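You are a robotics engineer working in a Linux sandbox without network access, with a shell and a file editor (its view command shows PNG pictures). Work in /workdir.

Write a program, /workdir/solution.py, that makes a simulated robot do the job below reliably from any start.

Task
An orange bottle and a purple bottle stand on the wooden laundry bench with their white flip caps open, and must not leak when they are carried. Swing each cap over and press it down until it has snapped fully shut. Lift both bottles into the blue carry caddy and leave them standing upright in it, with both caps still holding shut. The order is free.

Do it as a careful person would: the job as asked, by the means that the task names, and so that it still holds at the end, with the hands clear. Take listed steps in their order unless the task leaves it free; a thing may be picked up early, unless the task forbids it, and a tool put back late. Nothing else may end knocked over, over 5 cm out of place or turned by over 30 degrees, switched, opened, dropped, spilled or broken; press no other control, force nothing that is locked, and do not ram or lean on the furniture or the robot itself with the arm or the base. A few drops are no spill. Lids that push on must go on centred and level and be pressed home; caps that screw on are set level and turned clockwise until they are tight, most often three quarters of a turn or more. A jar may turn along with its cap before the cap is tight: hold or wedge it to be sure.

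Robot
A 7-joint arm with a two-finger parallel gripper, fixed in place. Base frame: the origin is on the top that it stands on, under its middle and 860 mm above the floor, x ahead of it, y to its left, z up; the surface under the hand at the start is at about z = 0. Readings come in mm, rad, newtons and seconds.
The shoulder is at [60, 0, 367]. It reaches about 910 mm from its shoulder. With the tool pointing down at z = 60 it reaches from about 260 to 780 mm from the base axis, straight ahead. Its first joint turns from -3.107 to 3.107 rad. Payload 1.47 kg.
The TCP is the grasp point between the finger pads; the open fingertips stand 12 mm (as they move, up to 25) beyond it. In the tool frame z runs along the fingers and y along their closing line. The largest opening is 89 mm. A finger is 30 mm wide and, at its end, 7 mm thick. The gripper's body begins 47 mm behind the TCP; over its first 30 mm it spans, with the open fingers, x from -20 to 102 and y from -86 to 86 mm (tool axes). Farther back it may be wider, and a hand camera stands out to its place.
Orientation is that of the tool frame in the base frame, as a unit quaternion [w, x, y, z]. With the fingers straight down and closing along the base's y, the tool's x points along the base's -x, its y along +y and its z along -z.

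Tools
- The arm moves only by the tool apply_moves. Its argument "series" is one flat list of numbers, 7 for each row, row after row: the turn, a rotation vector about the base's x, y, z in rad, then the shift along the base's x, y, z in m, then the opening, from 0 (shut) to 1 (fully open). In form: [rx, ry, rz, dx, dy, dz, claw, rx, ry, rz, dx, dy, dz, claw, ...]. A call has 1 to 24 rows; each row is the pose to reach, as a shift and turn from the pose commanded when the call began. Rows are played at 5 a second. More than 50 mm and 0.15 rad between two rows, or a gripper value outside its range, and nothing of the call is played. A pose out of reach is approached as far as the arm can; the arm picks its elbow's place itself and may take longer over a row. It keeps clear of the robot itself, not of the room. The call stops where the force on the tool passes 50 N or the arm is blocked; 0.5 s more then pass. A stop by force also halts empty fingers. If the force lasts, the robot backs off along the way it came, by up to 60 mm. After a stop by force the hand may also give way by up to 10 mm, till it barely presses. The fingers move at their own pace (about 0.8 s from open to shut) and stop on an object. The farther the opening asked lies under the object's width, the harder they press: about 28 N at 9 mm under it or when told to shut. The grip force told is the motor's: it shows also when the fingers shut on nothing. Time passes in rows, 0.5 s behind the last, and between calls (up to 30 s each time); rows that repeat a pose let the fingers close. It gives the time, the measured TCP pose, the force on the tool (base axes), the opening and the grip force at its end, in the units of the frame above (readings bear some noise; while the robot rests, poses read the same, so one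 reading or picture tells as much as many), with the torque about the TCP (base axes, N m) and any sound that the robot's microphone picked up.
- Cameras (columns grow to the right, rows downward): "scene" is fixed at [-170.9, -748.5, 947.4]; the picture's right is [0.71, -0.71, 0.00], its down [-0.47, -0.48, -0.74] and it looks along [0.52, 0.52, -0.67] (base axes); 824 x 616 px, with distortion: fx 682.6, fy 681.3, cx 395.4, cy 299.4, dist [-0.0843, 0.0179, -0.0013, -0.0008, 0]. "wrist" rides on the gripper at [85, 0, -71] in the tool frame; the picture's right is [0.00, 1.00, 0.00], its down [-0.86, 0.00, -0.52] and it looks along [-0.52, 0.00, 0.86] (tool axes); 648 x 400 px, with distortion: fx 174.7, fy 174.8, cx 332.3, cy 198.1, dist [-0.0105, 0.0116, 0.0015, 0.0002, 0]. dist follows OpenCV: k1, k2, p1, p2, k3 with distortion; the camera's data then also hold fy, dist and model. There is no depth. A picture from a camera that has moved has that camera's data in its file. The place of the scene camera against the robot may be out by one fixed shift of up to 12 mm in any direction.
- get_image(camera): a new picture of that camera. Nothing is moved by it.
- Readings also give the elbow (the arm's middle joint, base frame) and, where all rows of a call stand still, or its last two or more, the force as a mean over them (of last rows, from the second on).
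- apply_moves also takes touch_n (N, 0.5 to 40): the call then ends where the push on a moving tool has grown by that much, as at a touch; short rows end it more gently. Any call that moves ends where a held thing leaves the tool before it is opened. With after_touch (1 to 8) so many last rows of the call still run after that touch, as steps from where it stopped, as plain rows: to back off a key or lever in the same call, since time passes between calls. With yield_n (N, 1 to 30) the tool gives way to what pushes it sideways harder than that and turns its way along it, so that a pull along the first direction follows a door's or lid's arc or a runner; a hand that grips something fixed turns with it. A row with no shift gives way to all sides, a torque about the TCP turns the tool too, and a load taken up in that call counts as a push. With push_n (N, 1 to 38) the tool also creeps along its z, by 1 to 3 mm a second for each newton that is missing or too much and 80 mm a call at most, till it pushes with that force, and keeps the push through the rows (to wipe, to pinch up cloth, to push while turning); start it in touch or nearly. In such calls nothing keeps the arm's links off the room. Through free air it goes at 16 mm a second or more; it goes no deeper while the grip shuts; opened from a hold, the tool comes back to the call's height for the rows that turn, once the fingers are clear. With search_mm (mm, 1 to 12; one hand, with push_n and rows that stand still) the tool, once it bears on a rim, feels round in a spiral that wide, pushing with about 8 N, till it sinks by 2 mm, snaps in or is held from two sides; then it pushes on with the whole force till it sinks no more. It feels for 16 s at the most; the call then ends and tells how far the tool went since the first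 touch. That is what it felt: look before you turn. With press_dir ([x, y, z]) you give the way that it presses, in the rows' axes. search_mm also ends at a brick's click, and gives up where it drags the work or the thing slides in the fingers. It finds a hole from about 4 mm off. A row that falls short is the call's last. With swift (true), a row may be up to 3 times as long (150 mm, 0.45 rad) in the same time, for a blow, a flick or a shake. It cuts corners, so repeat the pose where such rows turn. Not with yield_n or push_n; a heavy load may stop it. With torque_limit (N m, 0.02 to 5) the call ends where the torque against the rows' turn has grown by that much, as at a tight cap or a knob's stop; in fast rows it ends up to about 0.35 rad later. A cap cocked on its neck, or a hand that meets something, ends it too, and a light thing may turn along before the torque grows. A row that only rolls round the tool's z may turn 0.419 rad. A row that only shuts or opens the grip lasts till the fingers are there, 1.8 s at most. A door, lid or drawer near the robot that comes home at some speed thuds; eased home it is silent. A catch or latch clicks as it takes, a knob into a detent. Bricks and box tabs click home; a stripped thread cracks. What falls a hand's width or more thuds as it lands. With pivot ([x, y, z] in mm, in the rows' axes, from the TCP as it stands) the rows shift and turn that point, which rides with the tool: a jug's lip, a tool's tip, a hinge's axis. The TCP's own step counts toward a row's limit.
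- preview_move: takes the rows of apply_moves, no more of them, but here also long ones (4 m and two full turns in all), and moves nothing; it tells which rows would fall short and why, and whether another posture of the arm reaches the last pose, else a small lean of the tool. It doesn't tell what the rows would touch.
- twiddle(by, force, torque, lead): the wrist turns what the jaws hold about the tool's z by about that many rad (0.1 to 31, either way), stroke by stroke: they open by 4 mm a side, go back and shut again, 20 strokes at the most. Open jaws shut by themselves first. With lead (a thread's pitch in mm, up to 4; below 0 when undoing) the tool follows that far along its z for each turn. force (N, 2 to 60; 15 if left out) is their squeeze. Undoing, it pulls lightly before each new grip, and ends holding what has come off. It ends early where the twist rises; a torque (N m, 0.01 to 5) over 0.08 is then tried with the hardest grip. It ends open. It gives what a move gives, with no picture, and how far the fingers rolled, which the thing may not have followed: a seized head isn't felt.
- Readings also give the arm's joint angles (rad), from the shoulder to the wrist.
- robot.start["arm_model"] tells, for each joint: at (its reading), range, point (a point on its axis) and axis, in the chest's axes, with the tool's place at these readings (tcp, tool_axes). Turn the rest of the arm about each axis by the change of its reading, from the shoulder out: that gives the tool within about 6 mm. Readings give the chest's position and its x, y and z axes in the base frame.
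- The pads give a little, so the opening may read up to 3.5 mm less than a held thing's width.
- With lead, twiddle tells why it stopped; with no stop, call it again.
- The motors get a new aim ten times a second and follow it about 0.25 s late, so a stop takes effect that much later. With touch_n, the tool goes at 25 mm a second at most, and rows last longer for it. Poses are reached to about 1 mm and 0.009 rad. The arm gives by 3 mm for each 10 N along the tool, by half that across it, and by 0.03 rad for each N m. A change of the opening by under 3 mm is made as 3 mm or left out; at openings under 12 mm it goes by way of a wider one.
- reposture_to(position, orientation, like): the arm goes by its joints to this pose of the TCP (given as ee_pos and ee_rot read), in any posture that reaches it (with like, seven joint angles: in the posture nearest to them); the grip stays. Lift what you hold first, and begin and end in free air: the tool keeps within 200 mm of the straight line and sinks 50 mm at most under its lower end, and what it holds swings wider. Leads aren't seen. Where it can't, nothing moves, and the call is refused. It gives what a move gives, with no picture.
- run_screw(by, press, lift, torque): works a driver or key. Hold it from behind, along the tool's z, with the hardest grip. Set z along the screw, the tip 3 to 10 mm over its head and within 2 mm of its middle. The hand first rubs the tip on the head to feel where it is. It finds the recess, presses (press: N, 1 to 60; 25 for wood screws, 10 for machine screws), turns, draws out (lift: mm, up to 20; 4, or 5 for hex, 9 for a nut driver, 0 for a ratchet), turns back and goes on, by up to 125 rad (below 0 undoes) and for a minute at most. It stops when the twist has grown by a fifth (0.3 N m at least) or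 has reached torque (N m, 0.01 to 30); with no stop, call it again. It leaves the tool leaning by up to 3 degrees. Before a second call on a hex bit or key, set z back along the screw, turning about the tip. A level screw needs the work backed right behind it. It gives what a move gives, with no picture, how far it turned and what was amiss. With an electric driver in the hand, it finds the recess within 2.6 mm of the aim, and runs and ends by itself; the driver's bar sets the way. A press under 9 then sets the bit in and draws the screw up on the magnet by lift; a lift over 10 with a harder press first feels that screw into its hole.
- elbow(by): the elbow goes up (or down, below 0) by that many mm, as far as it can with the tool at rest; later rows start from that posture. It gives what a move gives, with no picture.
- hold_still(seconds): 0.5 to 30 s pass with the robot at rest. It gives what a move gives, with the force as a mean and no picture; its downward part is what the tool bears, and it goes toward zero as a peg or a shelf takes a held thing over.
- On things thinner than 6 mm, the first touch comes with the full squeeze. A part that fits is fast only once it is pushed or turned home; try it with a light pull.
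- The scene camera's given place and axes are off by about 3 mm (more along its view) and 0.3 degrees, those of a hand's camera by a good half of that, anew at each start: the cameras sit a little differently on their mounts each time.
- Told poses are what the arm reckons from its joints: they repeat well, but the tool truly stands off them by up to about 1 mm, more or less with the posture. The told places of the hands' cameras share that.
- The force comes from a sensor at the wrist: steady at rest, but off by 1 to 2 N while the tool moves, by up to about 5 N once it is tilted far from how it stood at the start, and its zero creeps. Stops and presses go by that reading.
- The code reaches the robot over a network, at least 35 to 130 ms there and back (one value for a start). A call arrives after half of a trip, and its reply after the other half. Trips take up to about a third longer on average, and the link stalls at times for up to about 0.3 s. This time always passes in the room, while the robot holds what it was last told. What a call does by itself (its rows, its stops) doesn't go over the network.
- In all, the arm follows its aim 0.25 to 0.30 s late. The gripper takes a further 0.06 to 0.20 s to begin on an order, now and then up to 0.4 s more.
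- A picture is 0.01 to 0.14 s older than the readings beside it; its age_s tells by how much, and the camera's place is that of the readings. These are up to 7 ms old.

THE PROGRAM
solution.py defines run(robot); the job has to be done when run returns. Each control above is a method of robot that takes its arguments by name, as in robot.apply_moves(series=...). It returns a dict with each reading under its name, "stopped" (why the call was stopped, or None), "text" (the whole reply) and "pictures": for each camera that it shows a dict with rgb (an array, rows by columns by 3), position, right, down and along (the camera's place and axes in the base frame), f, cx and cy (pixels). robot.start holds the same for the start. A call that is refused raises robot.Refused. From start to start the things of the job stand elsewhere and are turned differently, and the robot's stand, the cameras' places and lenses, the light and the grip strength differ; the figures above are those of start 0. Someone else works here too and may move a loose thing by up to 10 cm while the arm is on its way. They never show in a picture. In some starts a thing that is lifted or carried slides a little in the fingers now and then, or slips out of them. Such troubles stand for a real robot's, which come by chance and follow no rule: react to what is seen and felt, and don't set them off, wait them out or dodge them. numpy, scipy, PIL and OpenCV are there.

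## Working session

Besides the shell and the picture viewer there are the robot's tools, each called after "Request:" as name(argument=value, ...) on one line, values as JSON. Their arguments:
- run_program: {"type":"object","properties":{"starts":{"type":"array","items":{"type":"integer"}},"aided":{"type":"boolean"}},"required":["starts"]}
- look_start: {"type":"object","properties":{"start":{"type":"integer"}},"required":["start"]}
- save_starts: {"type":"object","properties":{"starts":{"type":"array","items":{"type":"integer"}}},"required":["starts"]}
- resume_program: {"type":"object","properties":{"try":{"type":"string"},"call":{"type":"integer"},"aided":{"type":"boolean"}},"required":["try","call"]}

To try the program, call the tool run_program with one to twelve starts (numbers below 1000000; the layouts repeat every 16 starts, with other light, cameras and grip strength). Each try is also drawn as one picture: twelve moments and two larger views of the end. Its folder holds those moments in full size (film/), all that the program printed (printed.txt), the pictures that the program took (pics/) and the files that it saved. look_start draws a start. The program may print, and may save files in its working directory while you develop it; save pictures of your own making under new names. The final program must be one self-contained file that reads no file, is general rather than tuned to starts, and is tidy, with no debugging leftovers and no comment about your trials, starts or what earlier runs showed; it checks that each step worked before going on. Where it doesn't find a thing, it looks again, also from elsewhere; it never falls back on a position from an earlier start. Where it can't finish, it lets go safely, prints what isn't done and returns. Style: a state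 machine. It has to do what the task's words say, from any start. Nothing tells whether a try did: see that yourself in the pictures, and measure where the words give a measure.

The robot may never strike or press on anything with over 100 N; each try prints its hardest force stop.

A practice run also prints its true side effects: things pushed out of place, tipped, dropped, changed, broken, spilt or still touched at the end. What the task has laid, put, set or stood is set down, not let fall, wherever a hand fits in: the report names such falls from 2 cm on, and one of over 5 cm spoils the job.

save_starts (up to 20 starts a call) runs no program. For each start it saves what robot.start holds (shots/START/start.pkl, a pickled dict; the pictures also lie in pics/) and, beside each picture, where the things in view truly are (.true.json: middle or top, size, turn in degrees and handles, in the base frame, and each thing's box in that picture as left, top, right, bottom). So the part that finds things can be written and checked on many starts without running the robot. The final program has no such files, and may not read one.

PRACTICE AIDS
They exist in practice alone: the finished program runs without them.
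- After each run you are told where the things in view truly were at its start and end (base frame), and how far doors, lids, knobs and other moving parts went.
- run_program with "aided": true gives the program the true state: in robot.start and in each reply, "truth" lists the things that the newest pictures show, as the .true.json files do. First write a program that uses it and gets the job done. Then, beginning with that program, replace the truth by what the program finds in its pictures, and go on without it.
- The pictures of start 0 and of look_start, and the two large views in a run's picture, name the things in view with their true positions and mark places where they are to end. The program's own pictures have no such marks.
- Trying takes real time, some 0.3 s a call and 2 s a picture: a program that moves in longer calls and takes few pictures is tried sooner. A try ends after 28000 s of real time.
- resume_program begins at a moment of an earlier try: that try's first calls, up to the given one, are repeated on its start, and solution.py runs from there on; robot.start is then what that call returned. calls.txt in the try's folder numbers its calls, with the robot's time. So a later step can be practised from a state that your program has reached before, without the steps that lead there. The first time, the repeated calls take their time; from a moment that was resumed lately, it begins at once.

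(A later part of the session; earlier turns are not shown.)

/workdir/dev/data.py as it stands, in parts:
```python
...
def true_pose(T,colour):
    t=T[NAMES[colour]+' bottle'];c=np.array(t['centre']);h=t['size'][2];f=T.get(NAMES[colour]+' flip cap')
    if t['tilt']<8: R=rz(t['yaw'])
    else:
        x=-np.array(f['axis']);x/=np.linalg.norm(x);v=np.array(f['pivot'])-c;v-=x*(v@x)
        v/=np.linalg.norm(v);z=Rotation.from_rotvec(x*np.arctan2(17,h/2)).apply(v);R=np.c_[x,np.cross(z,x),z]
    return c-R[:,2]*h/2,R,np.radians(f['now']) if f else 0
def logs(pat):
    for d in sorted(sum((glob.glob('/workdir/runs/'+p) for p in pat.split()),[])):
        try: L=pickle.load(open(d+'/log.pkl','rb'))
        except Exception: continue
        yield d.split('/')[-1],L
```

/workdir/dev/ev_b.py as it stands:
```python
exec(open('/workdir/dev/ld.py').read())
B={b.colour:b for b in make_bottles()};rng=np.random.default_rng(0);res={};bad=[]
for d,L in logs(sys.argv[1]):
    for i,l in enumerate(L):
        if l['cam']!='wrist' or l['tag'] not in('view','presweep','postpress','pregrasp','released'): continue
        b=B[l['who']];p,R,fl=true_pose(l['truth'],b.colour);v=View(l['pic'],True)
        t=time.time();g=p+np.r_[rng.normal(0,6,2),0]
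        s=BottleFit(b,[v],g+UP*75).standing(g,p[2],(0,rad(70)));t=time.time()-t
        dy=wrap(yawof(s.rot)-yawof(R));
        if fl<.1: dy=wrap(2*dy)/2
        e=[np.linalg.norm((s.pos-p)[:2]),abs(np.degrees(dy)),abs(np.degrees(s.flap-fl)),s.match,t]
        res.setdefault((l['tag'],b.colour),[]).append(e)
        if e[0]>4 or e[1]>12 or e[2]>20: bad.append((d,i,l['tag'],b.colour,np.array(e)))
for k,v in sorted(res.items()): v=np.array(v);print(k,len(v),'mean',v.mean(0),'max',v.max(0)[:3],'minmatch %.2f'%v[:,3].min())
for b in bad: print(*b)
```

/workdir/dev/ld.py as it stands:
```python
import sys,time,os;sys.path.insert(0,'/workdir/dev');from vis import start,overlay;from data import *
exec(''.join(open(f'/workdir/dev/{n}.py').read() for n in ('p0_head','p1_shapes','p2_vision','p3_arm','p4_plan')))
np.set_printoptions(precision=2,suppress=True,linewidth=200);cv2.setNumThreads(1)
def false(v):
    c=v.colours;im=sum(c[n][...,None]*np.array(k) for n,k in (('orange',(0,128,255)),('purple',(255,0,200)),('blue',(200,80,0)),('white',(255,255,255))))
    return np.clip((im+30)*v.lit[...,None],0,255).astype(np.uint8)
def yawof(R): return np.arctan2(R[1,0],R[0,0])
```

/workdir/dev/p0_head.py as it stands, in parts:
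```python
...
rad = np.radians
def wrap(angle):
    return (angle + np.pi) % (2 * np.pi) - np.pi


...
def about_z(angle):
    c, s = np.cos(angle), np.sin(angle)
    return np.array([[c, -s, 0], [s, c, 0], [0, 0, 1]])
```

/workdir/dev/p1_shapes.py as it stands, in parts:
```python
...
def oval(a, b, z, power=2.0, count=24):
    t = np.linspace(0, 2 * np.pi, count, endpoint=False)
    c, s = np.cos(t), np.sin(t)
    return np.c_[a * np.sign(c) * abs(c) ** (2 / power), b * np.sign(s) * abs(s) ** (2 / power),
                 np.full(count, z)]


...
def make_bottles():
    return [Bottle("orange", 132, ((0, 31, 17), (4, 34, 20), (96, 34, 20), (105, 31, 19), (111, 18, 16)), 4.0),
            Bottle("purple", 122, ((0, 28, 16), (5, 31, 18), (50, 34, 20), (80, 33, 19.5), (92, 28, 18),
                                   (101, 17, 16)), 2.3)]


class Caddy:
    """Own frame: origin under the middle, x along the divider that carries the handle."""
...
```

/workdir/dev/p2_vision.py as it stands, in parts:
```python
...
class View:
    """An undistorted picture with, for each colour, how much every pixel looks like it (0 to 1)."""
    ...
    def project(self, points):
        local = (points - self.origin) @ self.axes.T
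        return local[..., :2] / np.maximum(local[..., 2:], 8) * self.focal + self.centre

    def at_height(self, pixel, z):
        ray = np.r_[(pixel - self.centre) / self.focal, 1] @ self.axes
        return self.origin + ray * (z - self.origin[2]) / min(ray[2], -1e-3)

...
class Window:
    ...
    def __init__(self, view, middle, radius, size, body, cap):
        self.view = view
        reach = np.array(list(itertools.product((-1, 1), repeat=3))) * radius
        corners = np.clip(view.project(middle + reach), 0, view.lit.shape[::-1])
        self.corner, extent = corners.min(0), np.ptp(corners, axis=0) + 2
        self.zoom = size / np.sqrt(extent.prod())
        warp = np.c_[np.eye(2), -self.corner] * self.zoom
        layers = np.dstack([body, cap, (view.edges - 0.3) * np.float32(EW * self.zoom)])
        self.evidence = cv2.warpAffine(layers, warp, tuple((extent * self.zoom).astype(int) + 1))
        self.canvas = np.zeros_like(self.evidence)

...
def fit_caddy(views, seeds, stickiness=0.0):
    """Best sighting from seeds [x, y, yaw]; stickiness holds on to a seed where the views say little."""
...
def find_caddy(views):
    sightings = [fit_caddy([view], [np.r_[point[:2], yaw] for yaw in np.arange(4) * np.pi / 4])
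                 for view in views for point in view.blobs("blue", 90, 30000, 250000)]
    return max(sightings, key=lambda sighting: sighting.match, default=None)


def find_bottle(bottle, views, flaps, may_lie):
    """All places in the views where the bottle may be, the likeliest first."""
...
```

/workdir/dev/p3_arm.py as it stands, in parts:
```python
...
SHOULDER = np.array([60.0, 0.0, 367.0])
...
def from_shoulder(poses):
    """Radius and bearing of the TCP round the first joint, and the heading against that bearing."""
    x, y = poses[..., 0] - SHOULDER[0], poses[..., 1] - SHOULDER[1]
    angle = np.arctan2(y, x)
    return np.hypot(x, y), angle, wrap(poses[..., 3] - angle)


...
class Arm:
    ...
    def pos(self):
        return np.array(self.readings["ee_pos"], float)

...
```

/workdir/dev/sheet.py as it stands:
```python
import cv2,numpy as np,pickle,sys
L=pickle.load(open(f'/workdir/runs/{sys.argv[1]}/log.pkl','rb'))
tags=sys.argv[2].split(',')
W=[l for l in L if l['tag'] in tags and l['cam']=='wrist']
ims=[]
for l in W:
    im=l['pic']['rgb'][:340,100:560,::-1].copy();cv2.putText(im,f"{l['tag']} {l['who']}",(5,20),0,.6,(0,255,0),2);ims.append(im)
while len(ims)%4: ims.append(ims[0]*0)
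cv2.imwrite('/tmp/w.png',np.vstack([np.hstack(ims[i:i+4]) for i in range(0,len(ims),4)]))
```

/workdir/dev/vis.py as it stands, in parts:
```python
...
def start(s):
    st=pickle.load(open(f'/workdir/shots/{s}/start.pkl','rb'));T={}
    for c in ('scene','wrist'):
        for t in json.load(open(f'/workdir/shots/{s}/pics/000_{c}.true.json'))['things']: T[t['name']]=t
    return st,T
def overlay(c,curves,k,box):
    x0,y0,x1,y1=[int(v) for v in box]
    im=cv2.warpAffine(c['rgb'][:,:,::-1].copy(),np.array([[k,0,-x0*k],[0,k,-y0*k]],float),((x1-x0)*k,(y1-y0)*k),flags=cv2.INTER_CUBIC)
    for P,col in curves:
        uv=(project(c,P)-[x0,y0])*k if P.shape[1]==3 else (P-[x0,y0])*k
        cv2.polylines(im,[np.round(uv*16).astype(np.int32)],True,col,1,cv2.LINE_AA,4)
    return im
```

View /workdir/start0/pics/000_scene.png

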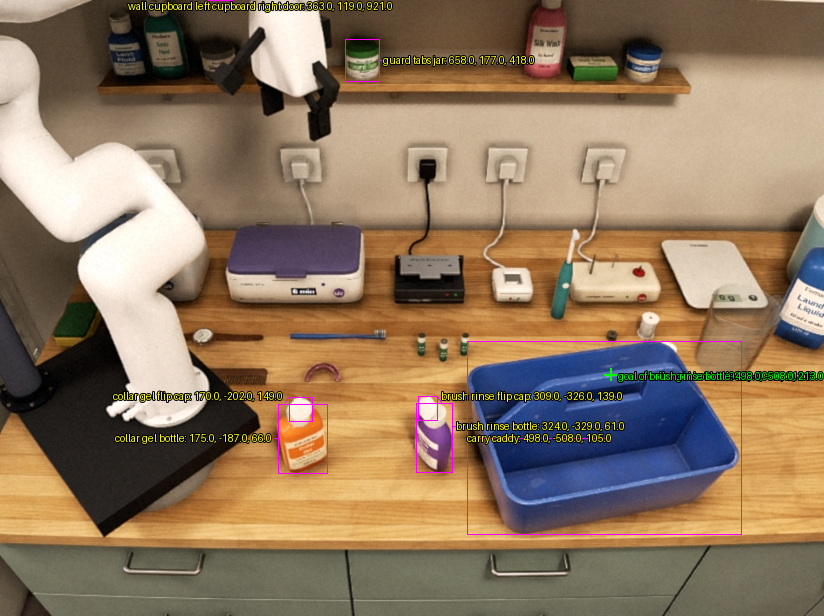

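```bash
cd /workdir/dev; export OPENBLAS_NUM_THREADS=1; python sheet.py 006_start7 home,view,presweep,postpress,pregrasp,gripped,lifted,over,down,released; EW=5 python ev_b.py '006*'; cat ../runs/006_start7/log.txt; cat ../runs/005_start5/log.txt 2>/dev/null || cat ../runs/005_start5/printed.txt
```

```text
('postpress', 'orange') 8 mean [ 1.76  3.17 12.82  0.85  0.06] max [ 6.03  8.   97.22] minmatch 0.75
('postpress', 'purple') 8 mean [1.21 5.   1.77 0.88 0.06] max [2.54 9.3  5.73] minmatch 0.70
('pregrasp', 'orange') 8 mean [ 2.13  2.95 19.24  0.8   0.06] max [  5.63   5.73 127.3 ] minmatch 0.69
('pregrasp', 'purple') 8 mean [ 3.47  2.47 17.83  0.85  0.06] max [ 14.62   8.35 121.57] minmatch 0.57
('presweep', 'orange') 8 mean [1.36 2.04 1.25 0.84 0.06] max [2.76 3.19 2.86] minmatch 0.65
('presweep', 'purple') 8 mean [1.46 1.49 1.25 0.9  0.07] max [2.79 2.81 1.43] minmatch 0.71
('released', 'orange') 8 mean [1.46 3.42 4.81 0.82 0.06] max [4.01 7.97 9.84] minmatch 0.57
('released', 'purple') 8 mean [1.82 8.58 8.03 0.92 0.06] max [ 2.75 18.59 25.6 ] minmatch 0.75
('view', 'orange') 8 mean [1.42 1.77 1.07 0.76 0.06] max [2.8  5.97 2.86] minmatch 0.62
('view', 'purple') 8 mean [1.24 2.56 3.22 0.71 0.07] max [ 2.21  7.24 14.32] minmatch 0.64
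006_start0 9 pregrasp orange [  5.63   5.08 127.3    0.72   0.07]
006_start0 20 released purple [ 2.58 18.59 25.6   0.97  0.06]
006_start11 15 pregrasp purple [4.05 1.41 0.   0.85 0.06]
006_start13 5 postpress orange [ 6.03  8.   97.22  0.75  0.07]
006_start13 15 pregrasp purple [ 14.62   8.35 121.57   0.57   0.07]
006_start2 20 released purple [ 0.46 14.24 14.32  0.78  0.06]
006_start7 14 released orange [4.01 7.27 2.86 0.69 0.07]
006_start7 20 released purple [ 1.35 12.43  0.    1.01  0.07]
006_start9 9 pregrasp orange [ 3.28  5.73 24.16  0.7   0.06]
23.7 press True heard: click | heard: click height 8.1 [15.  0.]
25.9 flap -0.0
40.9 press True  | heard: click height 7.8 [-60.   0.]
43.1 flap -0.0
52.5 grip True 40.0 27.6 [0.0, -0.1, 0.3] [-0.4, -0.3, 0.4] -20.0
53.6 lift True 40.0 [0.2, -0.3, -2.4] None
61.5 over 40.0 [0.0, 0.0, -2.3]
66.6 down -0.1 [0.1, -0.1, -2.0] 40.0 stopped in row 10: the force on the tool changed by as much 
73.5 travel 3 True 
78.9 grip True 40.0 27.9 [0.2, -0.1, 0.2] [-0.3, -0.1, 0.6] 30.0
80.0 lift True 40.0 [0.4, 0.0, -2.1] None
85.9 over 40.0 [0.3, 0.0, -1.4]
91.1 down -0.5 [0.1, 0.0, -1.5] 40.0 stopped in row 10: the force on the tool changed by as much 
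18.4 press True heard: click | heard: click height 7.4 [311.   0.]
19.4 flap -0.0
33.1 press True  | heard: click height 7.2 [-13.  30.]
34.2 flap -0.0
44.2 grip True 40.0 27.9 [1.3, 0.6, 1.4] [1.3, 0.6, 1.6] 30.0
45.2 lift True 40.0 [1.2, 0.8, -0.8] None
45.2 moved collar gel bottle [274.  99.   0.] {'name': 'collar gel bottle', 'centre': [273.0, 99.0, 106.0], 'size': [68.0, 40.0, 132.0], 'yaw': 116.0, 'tilt': 0, 'foot_top_z': [40.0, 172.0]}
47.0 travel 0 False 396, 2.264]
elbow: [-5.1, -138.0, 622.9]
joints allow a turn about the tool's z of: [1.396, -6.283]
chest position: [0.1, 0.0, 367.0]
chest axes: [[1.0, 0.0, 0.0], [0.0, 1.0, 0.0], [0.0, 0.0, 1.0]]
heard: thud
stopped in row 6: the held thing left the tool; the commanded pose is now the measured one
47.0 moved collar gel bottle [273.  99.  40.] {'name': 'collar gel bottle', 'centre': [315.0, 285.0, 20.0], 'size': [68.0, 40.0, 132.0], 'yaw': -176.0, 'tilt': 90, 'foot_top_z': [-2.0, 43.0]}
47.0 over 23.6 [1.3, 0.6, 0.9]
47.0 LOST heard: clickheard: thud
58.3 grip True 39.6 27.8 [1.0, 0.7, 1.3] [0.8, 0.3, 1.7] 30.0
59.5 lift True 39.6 [1.6, 0.6, -0.7] None
59.5 moved brush rinse bottle [748. 239.   0.] {'name': 'brush rinse bottle', 'centre': [748.0, 239.0, 101.0], 'size': [68.0, 40.0, 122.0], 'yaw': -58.0, 'tilt': 0, 'foot_top_z': [40.0, 162.0]}
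62.9 travel 3 True 
62.9 moved brush rinse bottle [748. 239.  40.] {'name': 'brush rinse bottle', 'centre': [776.0, 89.0, 216.0], 'size': [68.0, 40.0, 122.0], 'yaw': -44.0, 'tilt': 0, 'foot_top_z': [155.0, 277.0]}
62.9 over 39.6 [1.2, 0.5, -1.0]
67.9 down 51.5 [1.4, 0.8, 1.5] 33.6 stopped in row 14: the force on the tool changed by as much 
67.9 moved brush rinse bottle [776.  89. 155.] {'name': 'brush rinse bottle', 'centre': [773.0, 85.0, 66.0], 'size': [68.0, 40.0, 122.0], 'yaw': -38.0, 'tilt': 5, 'foot_top_z': [3.0, 129.0]}
71.1 moved brush rinse bottle [773.  85.   3.] {'name': 'brush rinse bottle', 'centre': [770.0, 81.0, 65.0], 'size': [68.0, 40.0, 122.0], 'yaw': -37.0, 'tilt': 0, 'foot_top_z': [4.0, 126.0]}
```

View /tmp/w.png

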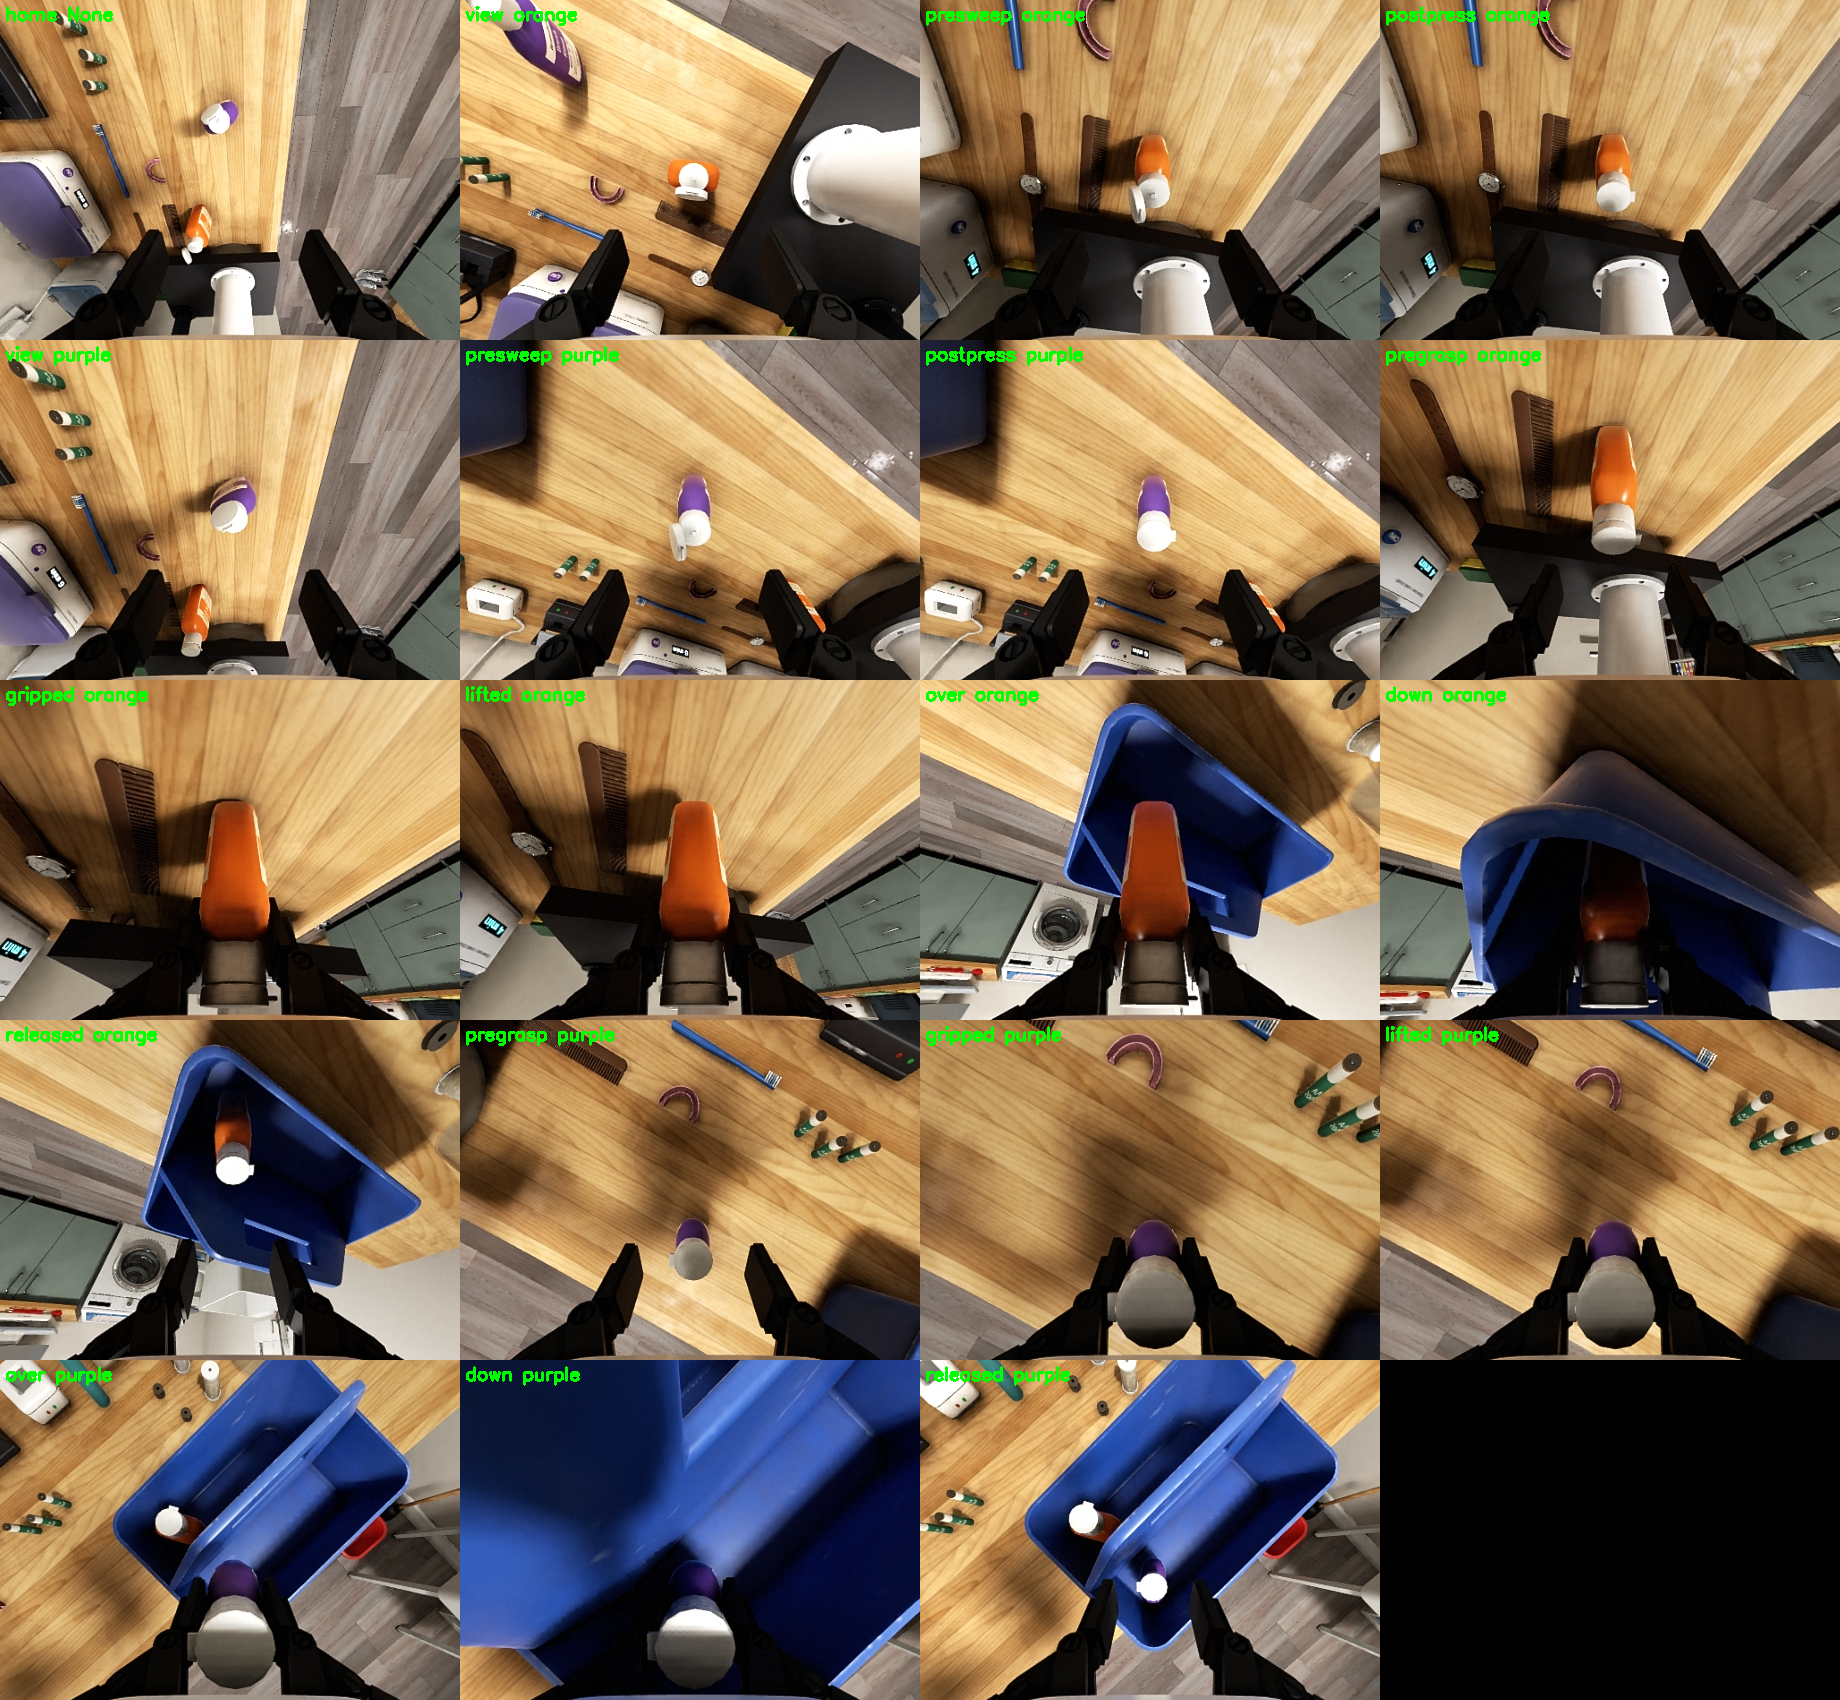

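```bash
cd /workdir/dev; export OPENBLAS_NUM_THREADS=1
sed -i "s/^EW=float.*/EDGE_WEIGHT = 5.0/; s/np.float32(EW \* self.zoom)/np.float32(EDGE_WEIGHT * self.zoom)/" p2_vision.py
cat > ev_s.py <<'E'
exec(open('/workdir/dev/ld.py').read())
for s in range(16):
    st,T=start(s);V=[View(st['pictures']['scene'],False)];t=time.time()
    c=find_caddy(V);tc=T['carry caddy'];o='%2d'%s
    o+=' caddy err %s yaw %.1f m %.2f t %.1f'%((c.pos-tc['centre'])[:2].round(0),np.degrees(wrap(2*(yawof(c.rot)-rad(tc['yaw'])))/2),c.match,time.time()-t)
    for b in make_bottles():
        p,R,fl=true_pose(T,b.colour);t=time.time();S=find_bottle(b,V,(rad(70),),False)
        o+=' | %s '%b.colour[0]+' '.join('(%.0f %.0f° %.2f)'%(np.linalg.norm((x.pos-p)[:2]),np.degrees(wrap(yawof(x.rot)-yawof(R))),x.match) for x in S)
    print(o)
E
python ev_s.py
```

```text
 0 caddy err [23.  3.] yaw 2.9 m 0.78 t 0.0 | o (9 -2° 0.39) | p (12 -2° 0.65)
 1 caddy err [ 3. 10.] yaw 3.0 m 0.92 t 0.0 | o (7 1° 0.45) (7 -3° 0.45) (6 -3° 0.44) | p (5 -1° 0.89)
 2 caddy err [-8. 15.] yaw -0.3 m 0.90 t 0.0 | o (20 3° 0.64) | p (18 5° 0.53)
 3 caddy err [-5.  5.] yaw 0.8 m 0.92 t 0.0 | o (6 4° 0.52) | p (8 -2° 0.79)
 4 caddy err [ 6. 10.] yaw 0.4 m 0.87 t 0.0 | o (8 1° 0.43) (7 0° 0.43) (7 1° 0.43) | p (8 4° 0.61)
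 5 caddy err [-3. 11.] yaw -0.3 m 0.90 t 0.0 | o (13 -1° 0.70) | p (14 2° 0.73)
 6 caddy err [-1. 15.] yaw -2.3 m 0.84 t 0.0 | o (7 4° 0.78) | p (5 -2° 0.79)
 7 caddy err [-1. -5.] yaw -0.7 m 0.92 t 0.0 | o (12 5° 0.66) | p (11 6° 0.71)
 8 caddy err [12. 19.] yaw -0.3 m 0.83 t 0.0 | o (15 0° 0.53) (15 2° 0.53) | p (13 -3° 0.71)
 9 caddy err [ 8. 12.] yaw 0.4 m 0.87 t 0.0 | o (12 4° 0.45) | p (13 1° 0.82)
10 caddy err [8. 5.] yaw 0.5 m 0.92 t 0.0 | o (10 -4° 0.61) | p (6 -2° 0.84)
11 caddy err [-1. -1.] yaw 0.0 m 0.93 t 0.0 | o (4 3° 0.56) | p (3 -2° 0.76)
12 caddy err [-7. -7.] yaw 0.0 m 0.83 t 0.0 | o (14 -3° 0.53) | p (13 1° 0.50)
13 caddy err [-7.  7.] yaw -0.1 m 0.90 t 0.0 | o (11 3° 0.86) (723 132° -0.10) | p (12 -13° 0.57)
14 caddy err [-0. 15.] yaw -0.9 m 0.86 t 0.0 | o (17 2° 0.43) (16 3° 0.43) (19 -127° 0.31) | p (17 -2° 0.87)
15 caddy err [12. 21.] yaw -0.1 m 0.93 t 0.0 | o (13 -2° 0.48) (13 -3° 0.48) | p (17 -2° 0.92)
```

```bash
cd /workdir/dev; export OPENBLAS_NUM_THREADS=1
cat > ev_c.py <<'E'
exec(open('/workdir/dev/ld.py').read())
rng=np.random.default_rng(0);res={};bad=[]
for d,L in logs(sys.argv[1]):
    for i,l in enumerate(L):
        if l['cam']!='wrist' or l['tag'] not in sys.argv[2].split(','): continue
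        tc=l['truth']['carry caddy'];p=np.r_[tc['centre'][:2],rad(tc['yaw'])];v=View(l['pic'],True)
        t=time.time();g=p+rng.normal(0,1,3)*[10,10,.04]
        s=fit_caddy([v],[g]);t=time.time()-t
        e=[np.linalg.norm(s.pos[:2]-p[:2]),abs(np.degrees(wrap(yawof(s.rot)-p[2]))),s.match,t]
        res.setdefault(l['tag'],[]).append(e)
        if e[0]>5 or e[1]>2: bad.append((d,i,l['tag'],np.array(e),(s.pos[:2]-p[:2])@rz(tc['yaw'])[:2,:2]))
for k,v in sorted(res.items()): v=np.array(v);print(k,len(v),'mean',v.mean(0),'max',v.max(0)[:2],'minmatch %.2f'%v[:,2].min())
for b in bad: print(*b)
E
python ev_c.py '005* 006*' over,released
```

```text
over 20 mean [2.85 0.61 0.68 0.01] max [9.44 2.25] minmatch 0.38
released 19 mean [2.35 0.7  0.72 0.01] max [4.44 3.13] minmatch 0.42
005_start5 12 over [6.9  0.56 0.75 0.01] [ 6.75 -1.44]
006_start1 12 over [8.57 2.25 0.71 0.01] [-5.29 -6.74]
006_start13 20 released [3.57 3.13 0.63 0.01] [-2.92  2.06]
006_start2 18 over [9.44 1.86 0.72 0.02] [5.55 7.63]
```

```bash
cd /workdir/dev; export OPENBLAS_NUM_THREADS=1
cat > ov_c.py <<'E'
exec(open('/workdir/dev/ld.py').read())
ims=[]
for a in sys.argv[1:]:
    d,i=a.split(':');l=pickle.load(open(f'../runs/{d}/log.pkl','rb'))[int(i)]
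    tc=l['truth']['carry caddy'];p=np.r_[tc['centre'][:2],rad(tc['yaw'])];v=View(l['pic'],l['cam']=='wrist')
    s=fit_caddy([v],[p+[5,5,.02]]);a=l['pic']['rgb'][:400,:648,::-1].copy();f=false(v)[:400,:648].copy()
    for im in (a,f):
      for pos,rot,col in ((np.r_[p[:2],0],about_z(p[2]),(0,255,0)),(s.pos,s.rot,(0,0,255))):
        for P in (Caddy.TUB,Caddy.DIVIDER):
            cv2.polylines(im,[cv2.convexHull((v.project(P@rot.T+pos)*16).astype(np.int32))],True,col,1,cv2.LINE_AA,4)
    ims.append(np.hstack([a,f]))
cv2.imwrite('/tmp/w.png',np.vstack(ims))
E
python ov_c.py 005_start5:12 006_start1:12 006_start13:20 006_start2:18
```

```text
(no output)
```

View /tmp/w.png

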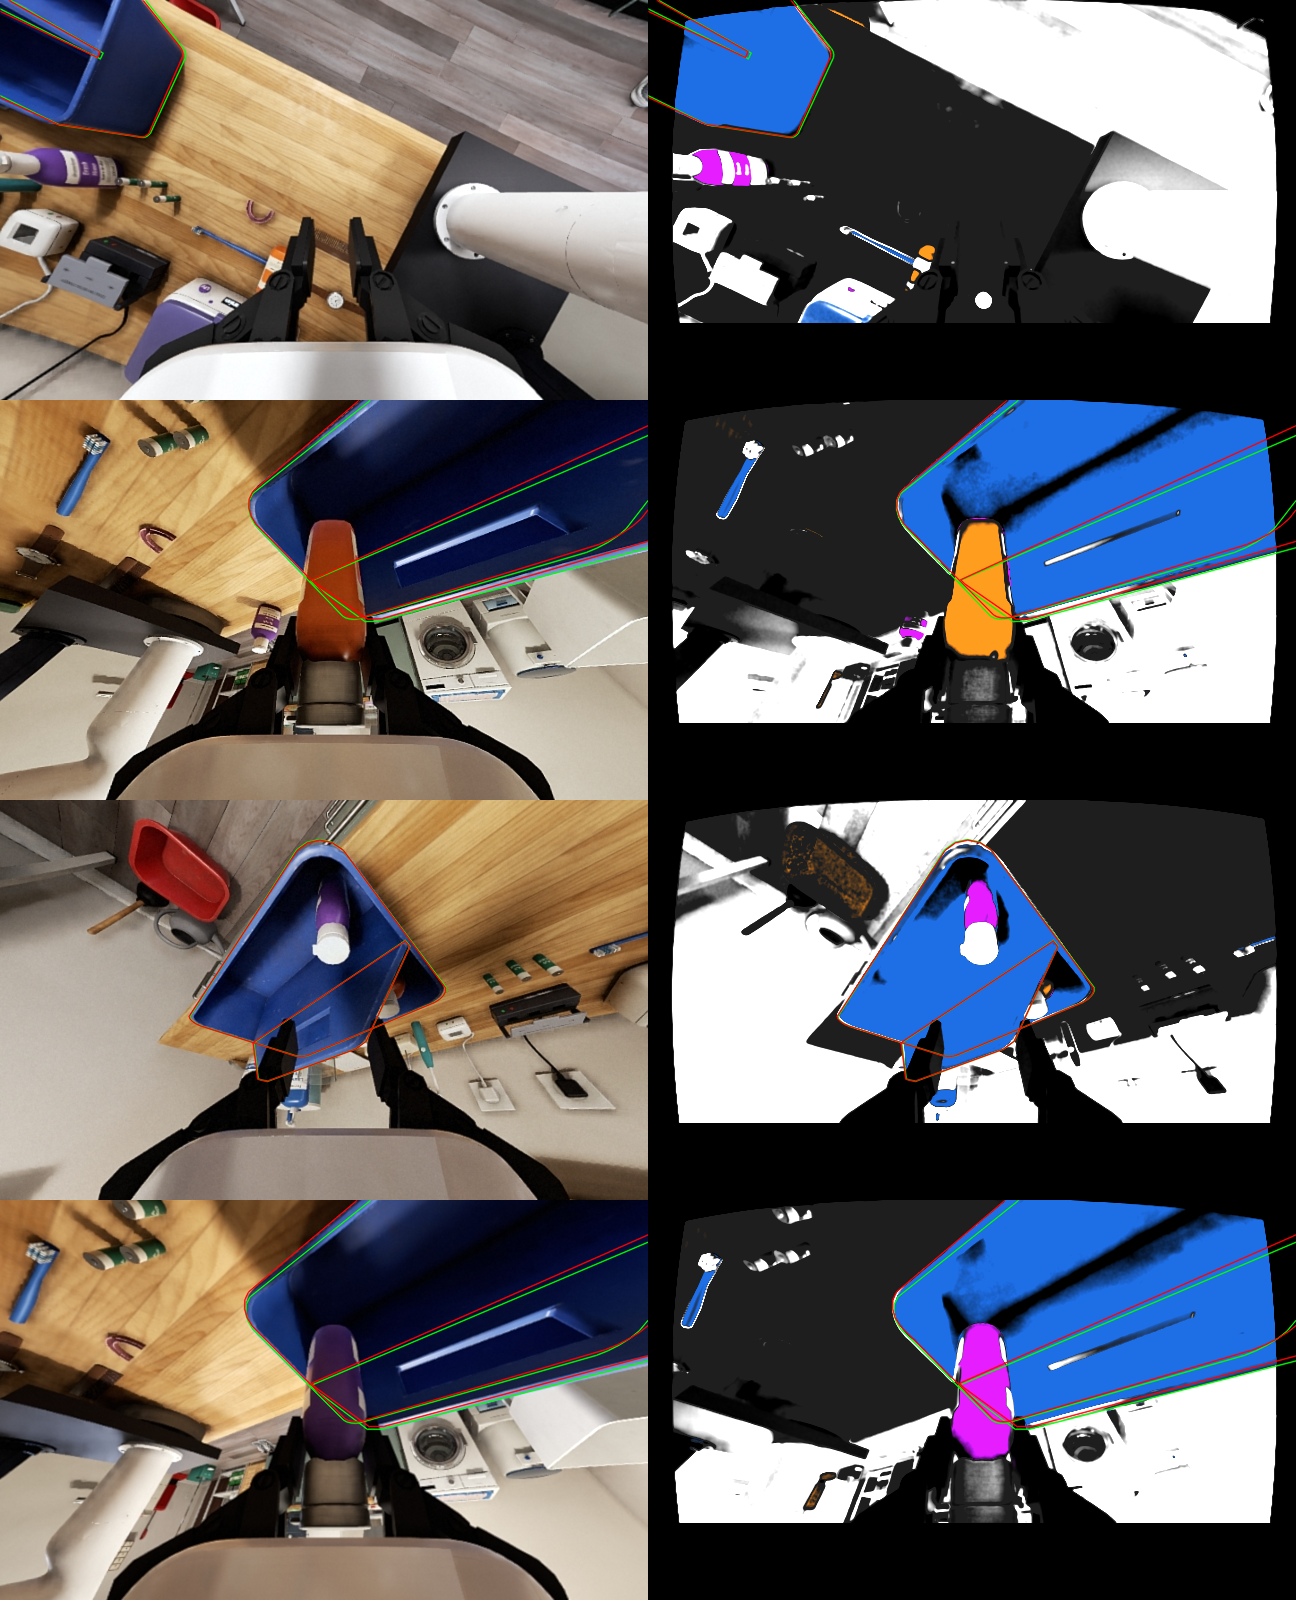

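```bash
cd /workdir/dev; export OPENBLAS_NUM_THREADS=1
cat > /tmp/a.py <<'E'
exec(open('/workdir/dev/ld.py').read())
allT={}
for s in range(16):
    st,T=start(s);c=np.array(T['carry caddy']['centre'],float);a=from_shoulder(np.r_[c,0,0])[1];R=about_z(a)
    r=np.array(st['pictures']['scene']['right']);v=View(st['pictures']['scene'],False)
    f=lambda p:((np.array(p,float)-SHOULDER*[1,1,0])@R).round(0)
    print(s,'caddy',f(c)[:2],'yaw %.0f'%np.degrees(wrap(2*(rad(T['carry caddy']['yaw'])-a))/2),'o',f(T['collar gel bottle']['centre'])[:2],'p',f(T['brush rinse bottle']['centre'])[:2],'camright %.0f'%np.degrees(wrap(np.arctan2(r[1],r[0])-a)),'aim',f(v.at_height(v.centre,0))[:2],'start',f(st['ee_pos']))
    for n,t in T.items():
        if 'centre' in t: allT.setdefault(n,[]).append(np.r_[f(t['centre']),t.get('size',[0,0,0])[:3]])
for n,v in allT.items():
    v=np.array(v);print('%-32s'%n,len(v),v[:,:3].min(0),v[:,:3].max(0),v[0,3:])
E
python /tmp/a.py
cat > /tmp/b.py <<'E'
exec(open('/workdir/dev/ld.py').read())
L=pickle.load(open('../runs/005_start5/log.pkl','rb'));b=make_bottles()[0]
for i,l in enumerate(L[12:],12):
    p,R,fl=true_pose(l['truth'],'orange');v=View(l['pic'],l['cam']=='wrist');t=time.time()
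    S=find_bottle(b,[v],(0,),True);m=p+R[:,2]*66
    print(i,l['tag'],l['cam'],'%.1fs'%(time.time()-t),[('%.0f'%np.linalg.norm(s.pos+s.rot[:,2]*66-m),'%.0f°'%np.degrees(np.arccos(s.rot[:,2]@R[:,2])),'%.2f'%s.match,'up' if s.rot[2,2]>.9 else 'lie %.1f'%abs(s.rot[2,1])) for s in S[:3]])
E
python /tmp/b.py
```

```text
0 caddy [671.  -0.] yaw 14 o [217. -35.] p [422. -15.] camright 4 aim [338. 379.] start [220. 143. 519.]
1 caddy [644.  -0.] yaw -3 o [309. 153.] p [ 217. -105.] camright 2 aim [315. 363.] start [381. -42. 452.]
2 caddy [700.  -0.] yaw -0 o [381. 165.] p [409.  -9.] camright 47 aim [197. 415.] start [299.  76. 538.]
3 caddy [750.   0.] yaw -0 o [370. -65.] p [477.  84.] camright 9 aim [426. 451.] start [ 377. -284.  467.]
4 caddy [746.  -0.] yaw 86 o [247.  73.] p [334. -16.] camright -8 aim [461. 371.] start [217. 277. 532.]
5 caddy [825.  -0.] yaw -2 o [217.  91.] p [696. 212.] camright 40 aim [410. 337.] start [297. -72. 448.]
6 caddy [700.  -0.] yaw -0 o [323. 176.] p [236. -20.] camright 16 aim [365. 256.] start [304.  28. 476.]
7 caddy [832.   0.] yaw 6 o [169.  85.] p [428.  22.] camright 59 aim [372. 120.] start [ 319. -269.  432.]
8 caddy [700.  -0.] yaw -0 o [307.  68.] p [260. -84.] camright -17 aim [407. 187.] start [ 377. -151.  442.]
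9 caddy [676.  -0.] yaw -4 o [195. -85.] p [ 327. -113.] camright 9 aim [333. 273.] start [ 344. -169.  522.]
10 caddy [769.  -0.] yaw 3 o [182. -85.] p [ 459. -133.] camright 10 aim [383. 119.] start [ 446. -155.  450.]
11 caddy [800.   0.] yaw -0 o [489.  99.] p [551. -35.] camright 14 aim [481. 573.] start [153. 240. 507.]
12 caddy [750.   0.] yaw -0 o [319.  85.] p [493.  35.] camright 89 aim [330. -26.] start [ 412. -242.  478.]
13 caddy [842.   0.] yaw 8 o [364. -24.] p [255.  35.] camright 83 aim [446.  56.] start [ 373. -123.  433.]
14 caddy [800.   0.] yaw -0 o [513.  66.] p [404. -79.] camright 40 aim [274. 353.] start [ 300. -268.  510.]
15 caddy [747.  -0.] yaw 8 o [ 173. -106.] p [ 456. -117.] camright -17 aim [366. 213.] start [257. -45. 483.]
collar gel flip cap              16 [ 164. -120.  149.] [504. 177. 149.] [0. 0. 0.]
brush rinse flip cap             16 [ 231. -127.  139.] [709. 220. 139.] [0. 0. 0.]
collar gel bottle                16 [ 169. -106.   66.] [513. 176.  66.] [ 68.  40. 132.]
carry caddy                      16 [644.  -0. 105.] [842.  -0. 105.] [360. 260. 210.]
brush rinse bottle               16 [ 217. -133.   61.] [696. 212.  61.] [ 68.  40. 122.]
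guard tabs jar                   3 [256. 568. 418.] [421. 596. 418.] [63. 63. 55.]
wall cupboard left cupboard right door 2 [108. 307. 921.] [215. 340. 921.] [0. 0. 0.]
silver dip jar                   2 [114. 589. 418.] [151. 592. 418.] [63. 63. 55.]
sonic fluid bottle               2 [ 19. 590. 461.] [ 56. 591. 461.] [ 68.  40. 142.]
lens fluid flip cap              1 [-19. 590. 506.] [-19. 590. 506.] [0. 0. 0.]
lens fluid bottle                2 [-56. 590. 446.] [-19. 590. 446.] [ 68.  40. 112.]
sonic fluid flip cap             1 [ 19. 590. 536.] [ 19. 590. 536.] [0. 0. 0.]
12 over wrist 0.1s [('81', '90°', '0.10', 'up'), ('50', '4°', '-0.11', 'lie 0.0')]
13 lost scene 0.1s [('13', '0°', '0.52', 'lie 1.0'), ('55', '90°', '0.24', 'up')]
14 pregrasp wrist 0.0s []
15 gripped wrist 0.0s []
16 lifted wrist 0.0s []
17 over wrist 0.0s []
18 down wrist 0.0s []
19 released wrist 0.0s []
20 end scene 0.1s [('12', '1°', '0.53', 'lie 1.0'), ('55', '90°', '0.23', 'up')]
```

```bash
cd /workdir/dev; export OPENBLAS_NUM_THREADS=1
cat > /tmp/a.py <<'E'
exec(open('/workdir/dev/ld.py').read())
ims=[]
for s in (0,1,5,7,12,15):
    st,T=start(s);c=st['pictures']['scene'];v=View(c,False);u=v.project(np.array([60,0,100.]))
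    sq=lambda x0,x1,y0,y1,z:np.array([[x0,y0,z],[x1,y0,z],[x1,y1,z],[x0,y1,z]],float)
    ims.append(overlay(c,[(sq(-80,200,-140,140,100),(0,255,0)),(oval(63,63,100)+[60,0,0],(0,0,255))],2,(u[0]-150,u[1]-110,u[0]+150,u[1]+150)))
h=min(i.shape[0] for i in ims);w=min(i.shape[1] for i in ims);ims=[i[:h,:w] for i in ims]
cv2.imwrite('/tmp/w.png',np.vstack([np.hstack(ims[:3]),np.hstack(ims[3:])]))
E
python /tmp/a.py
```

```text
(no output)
```

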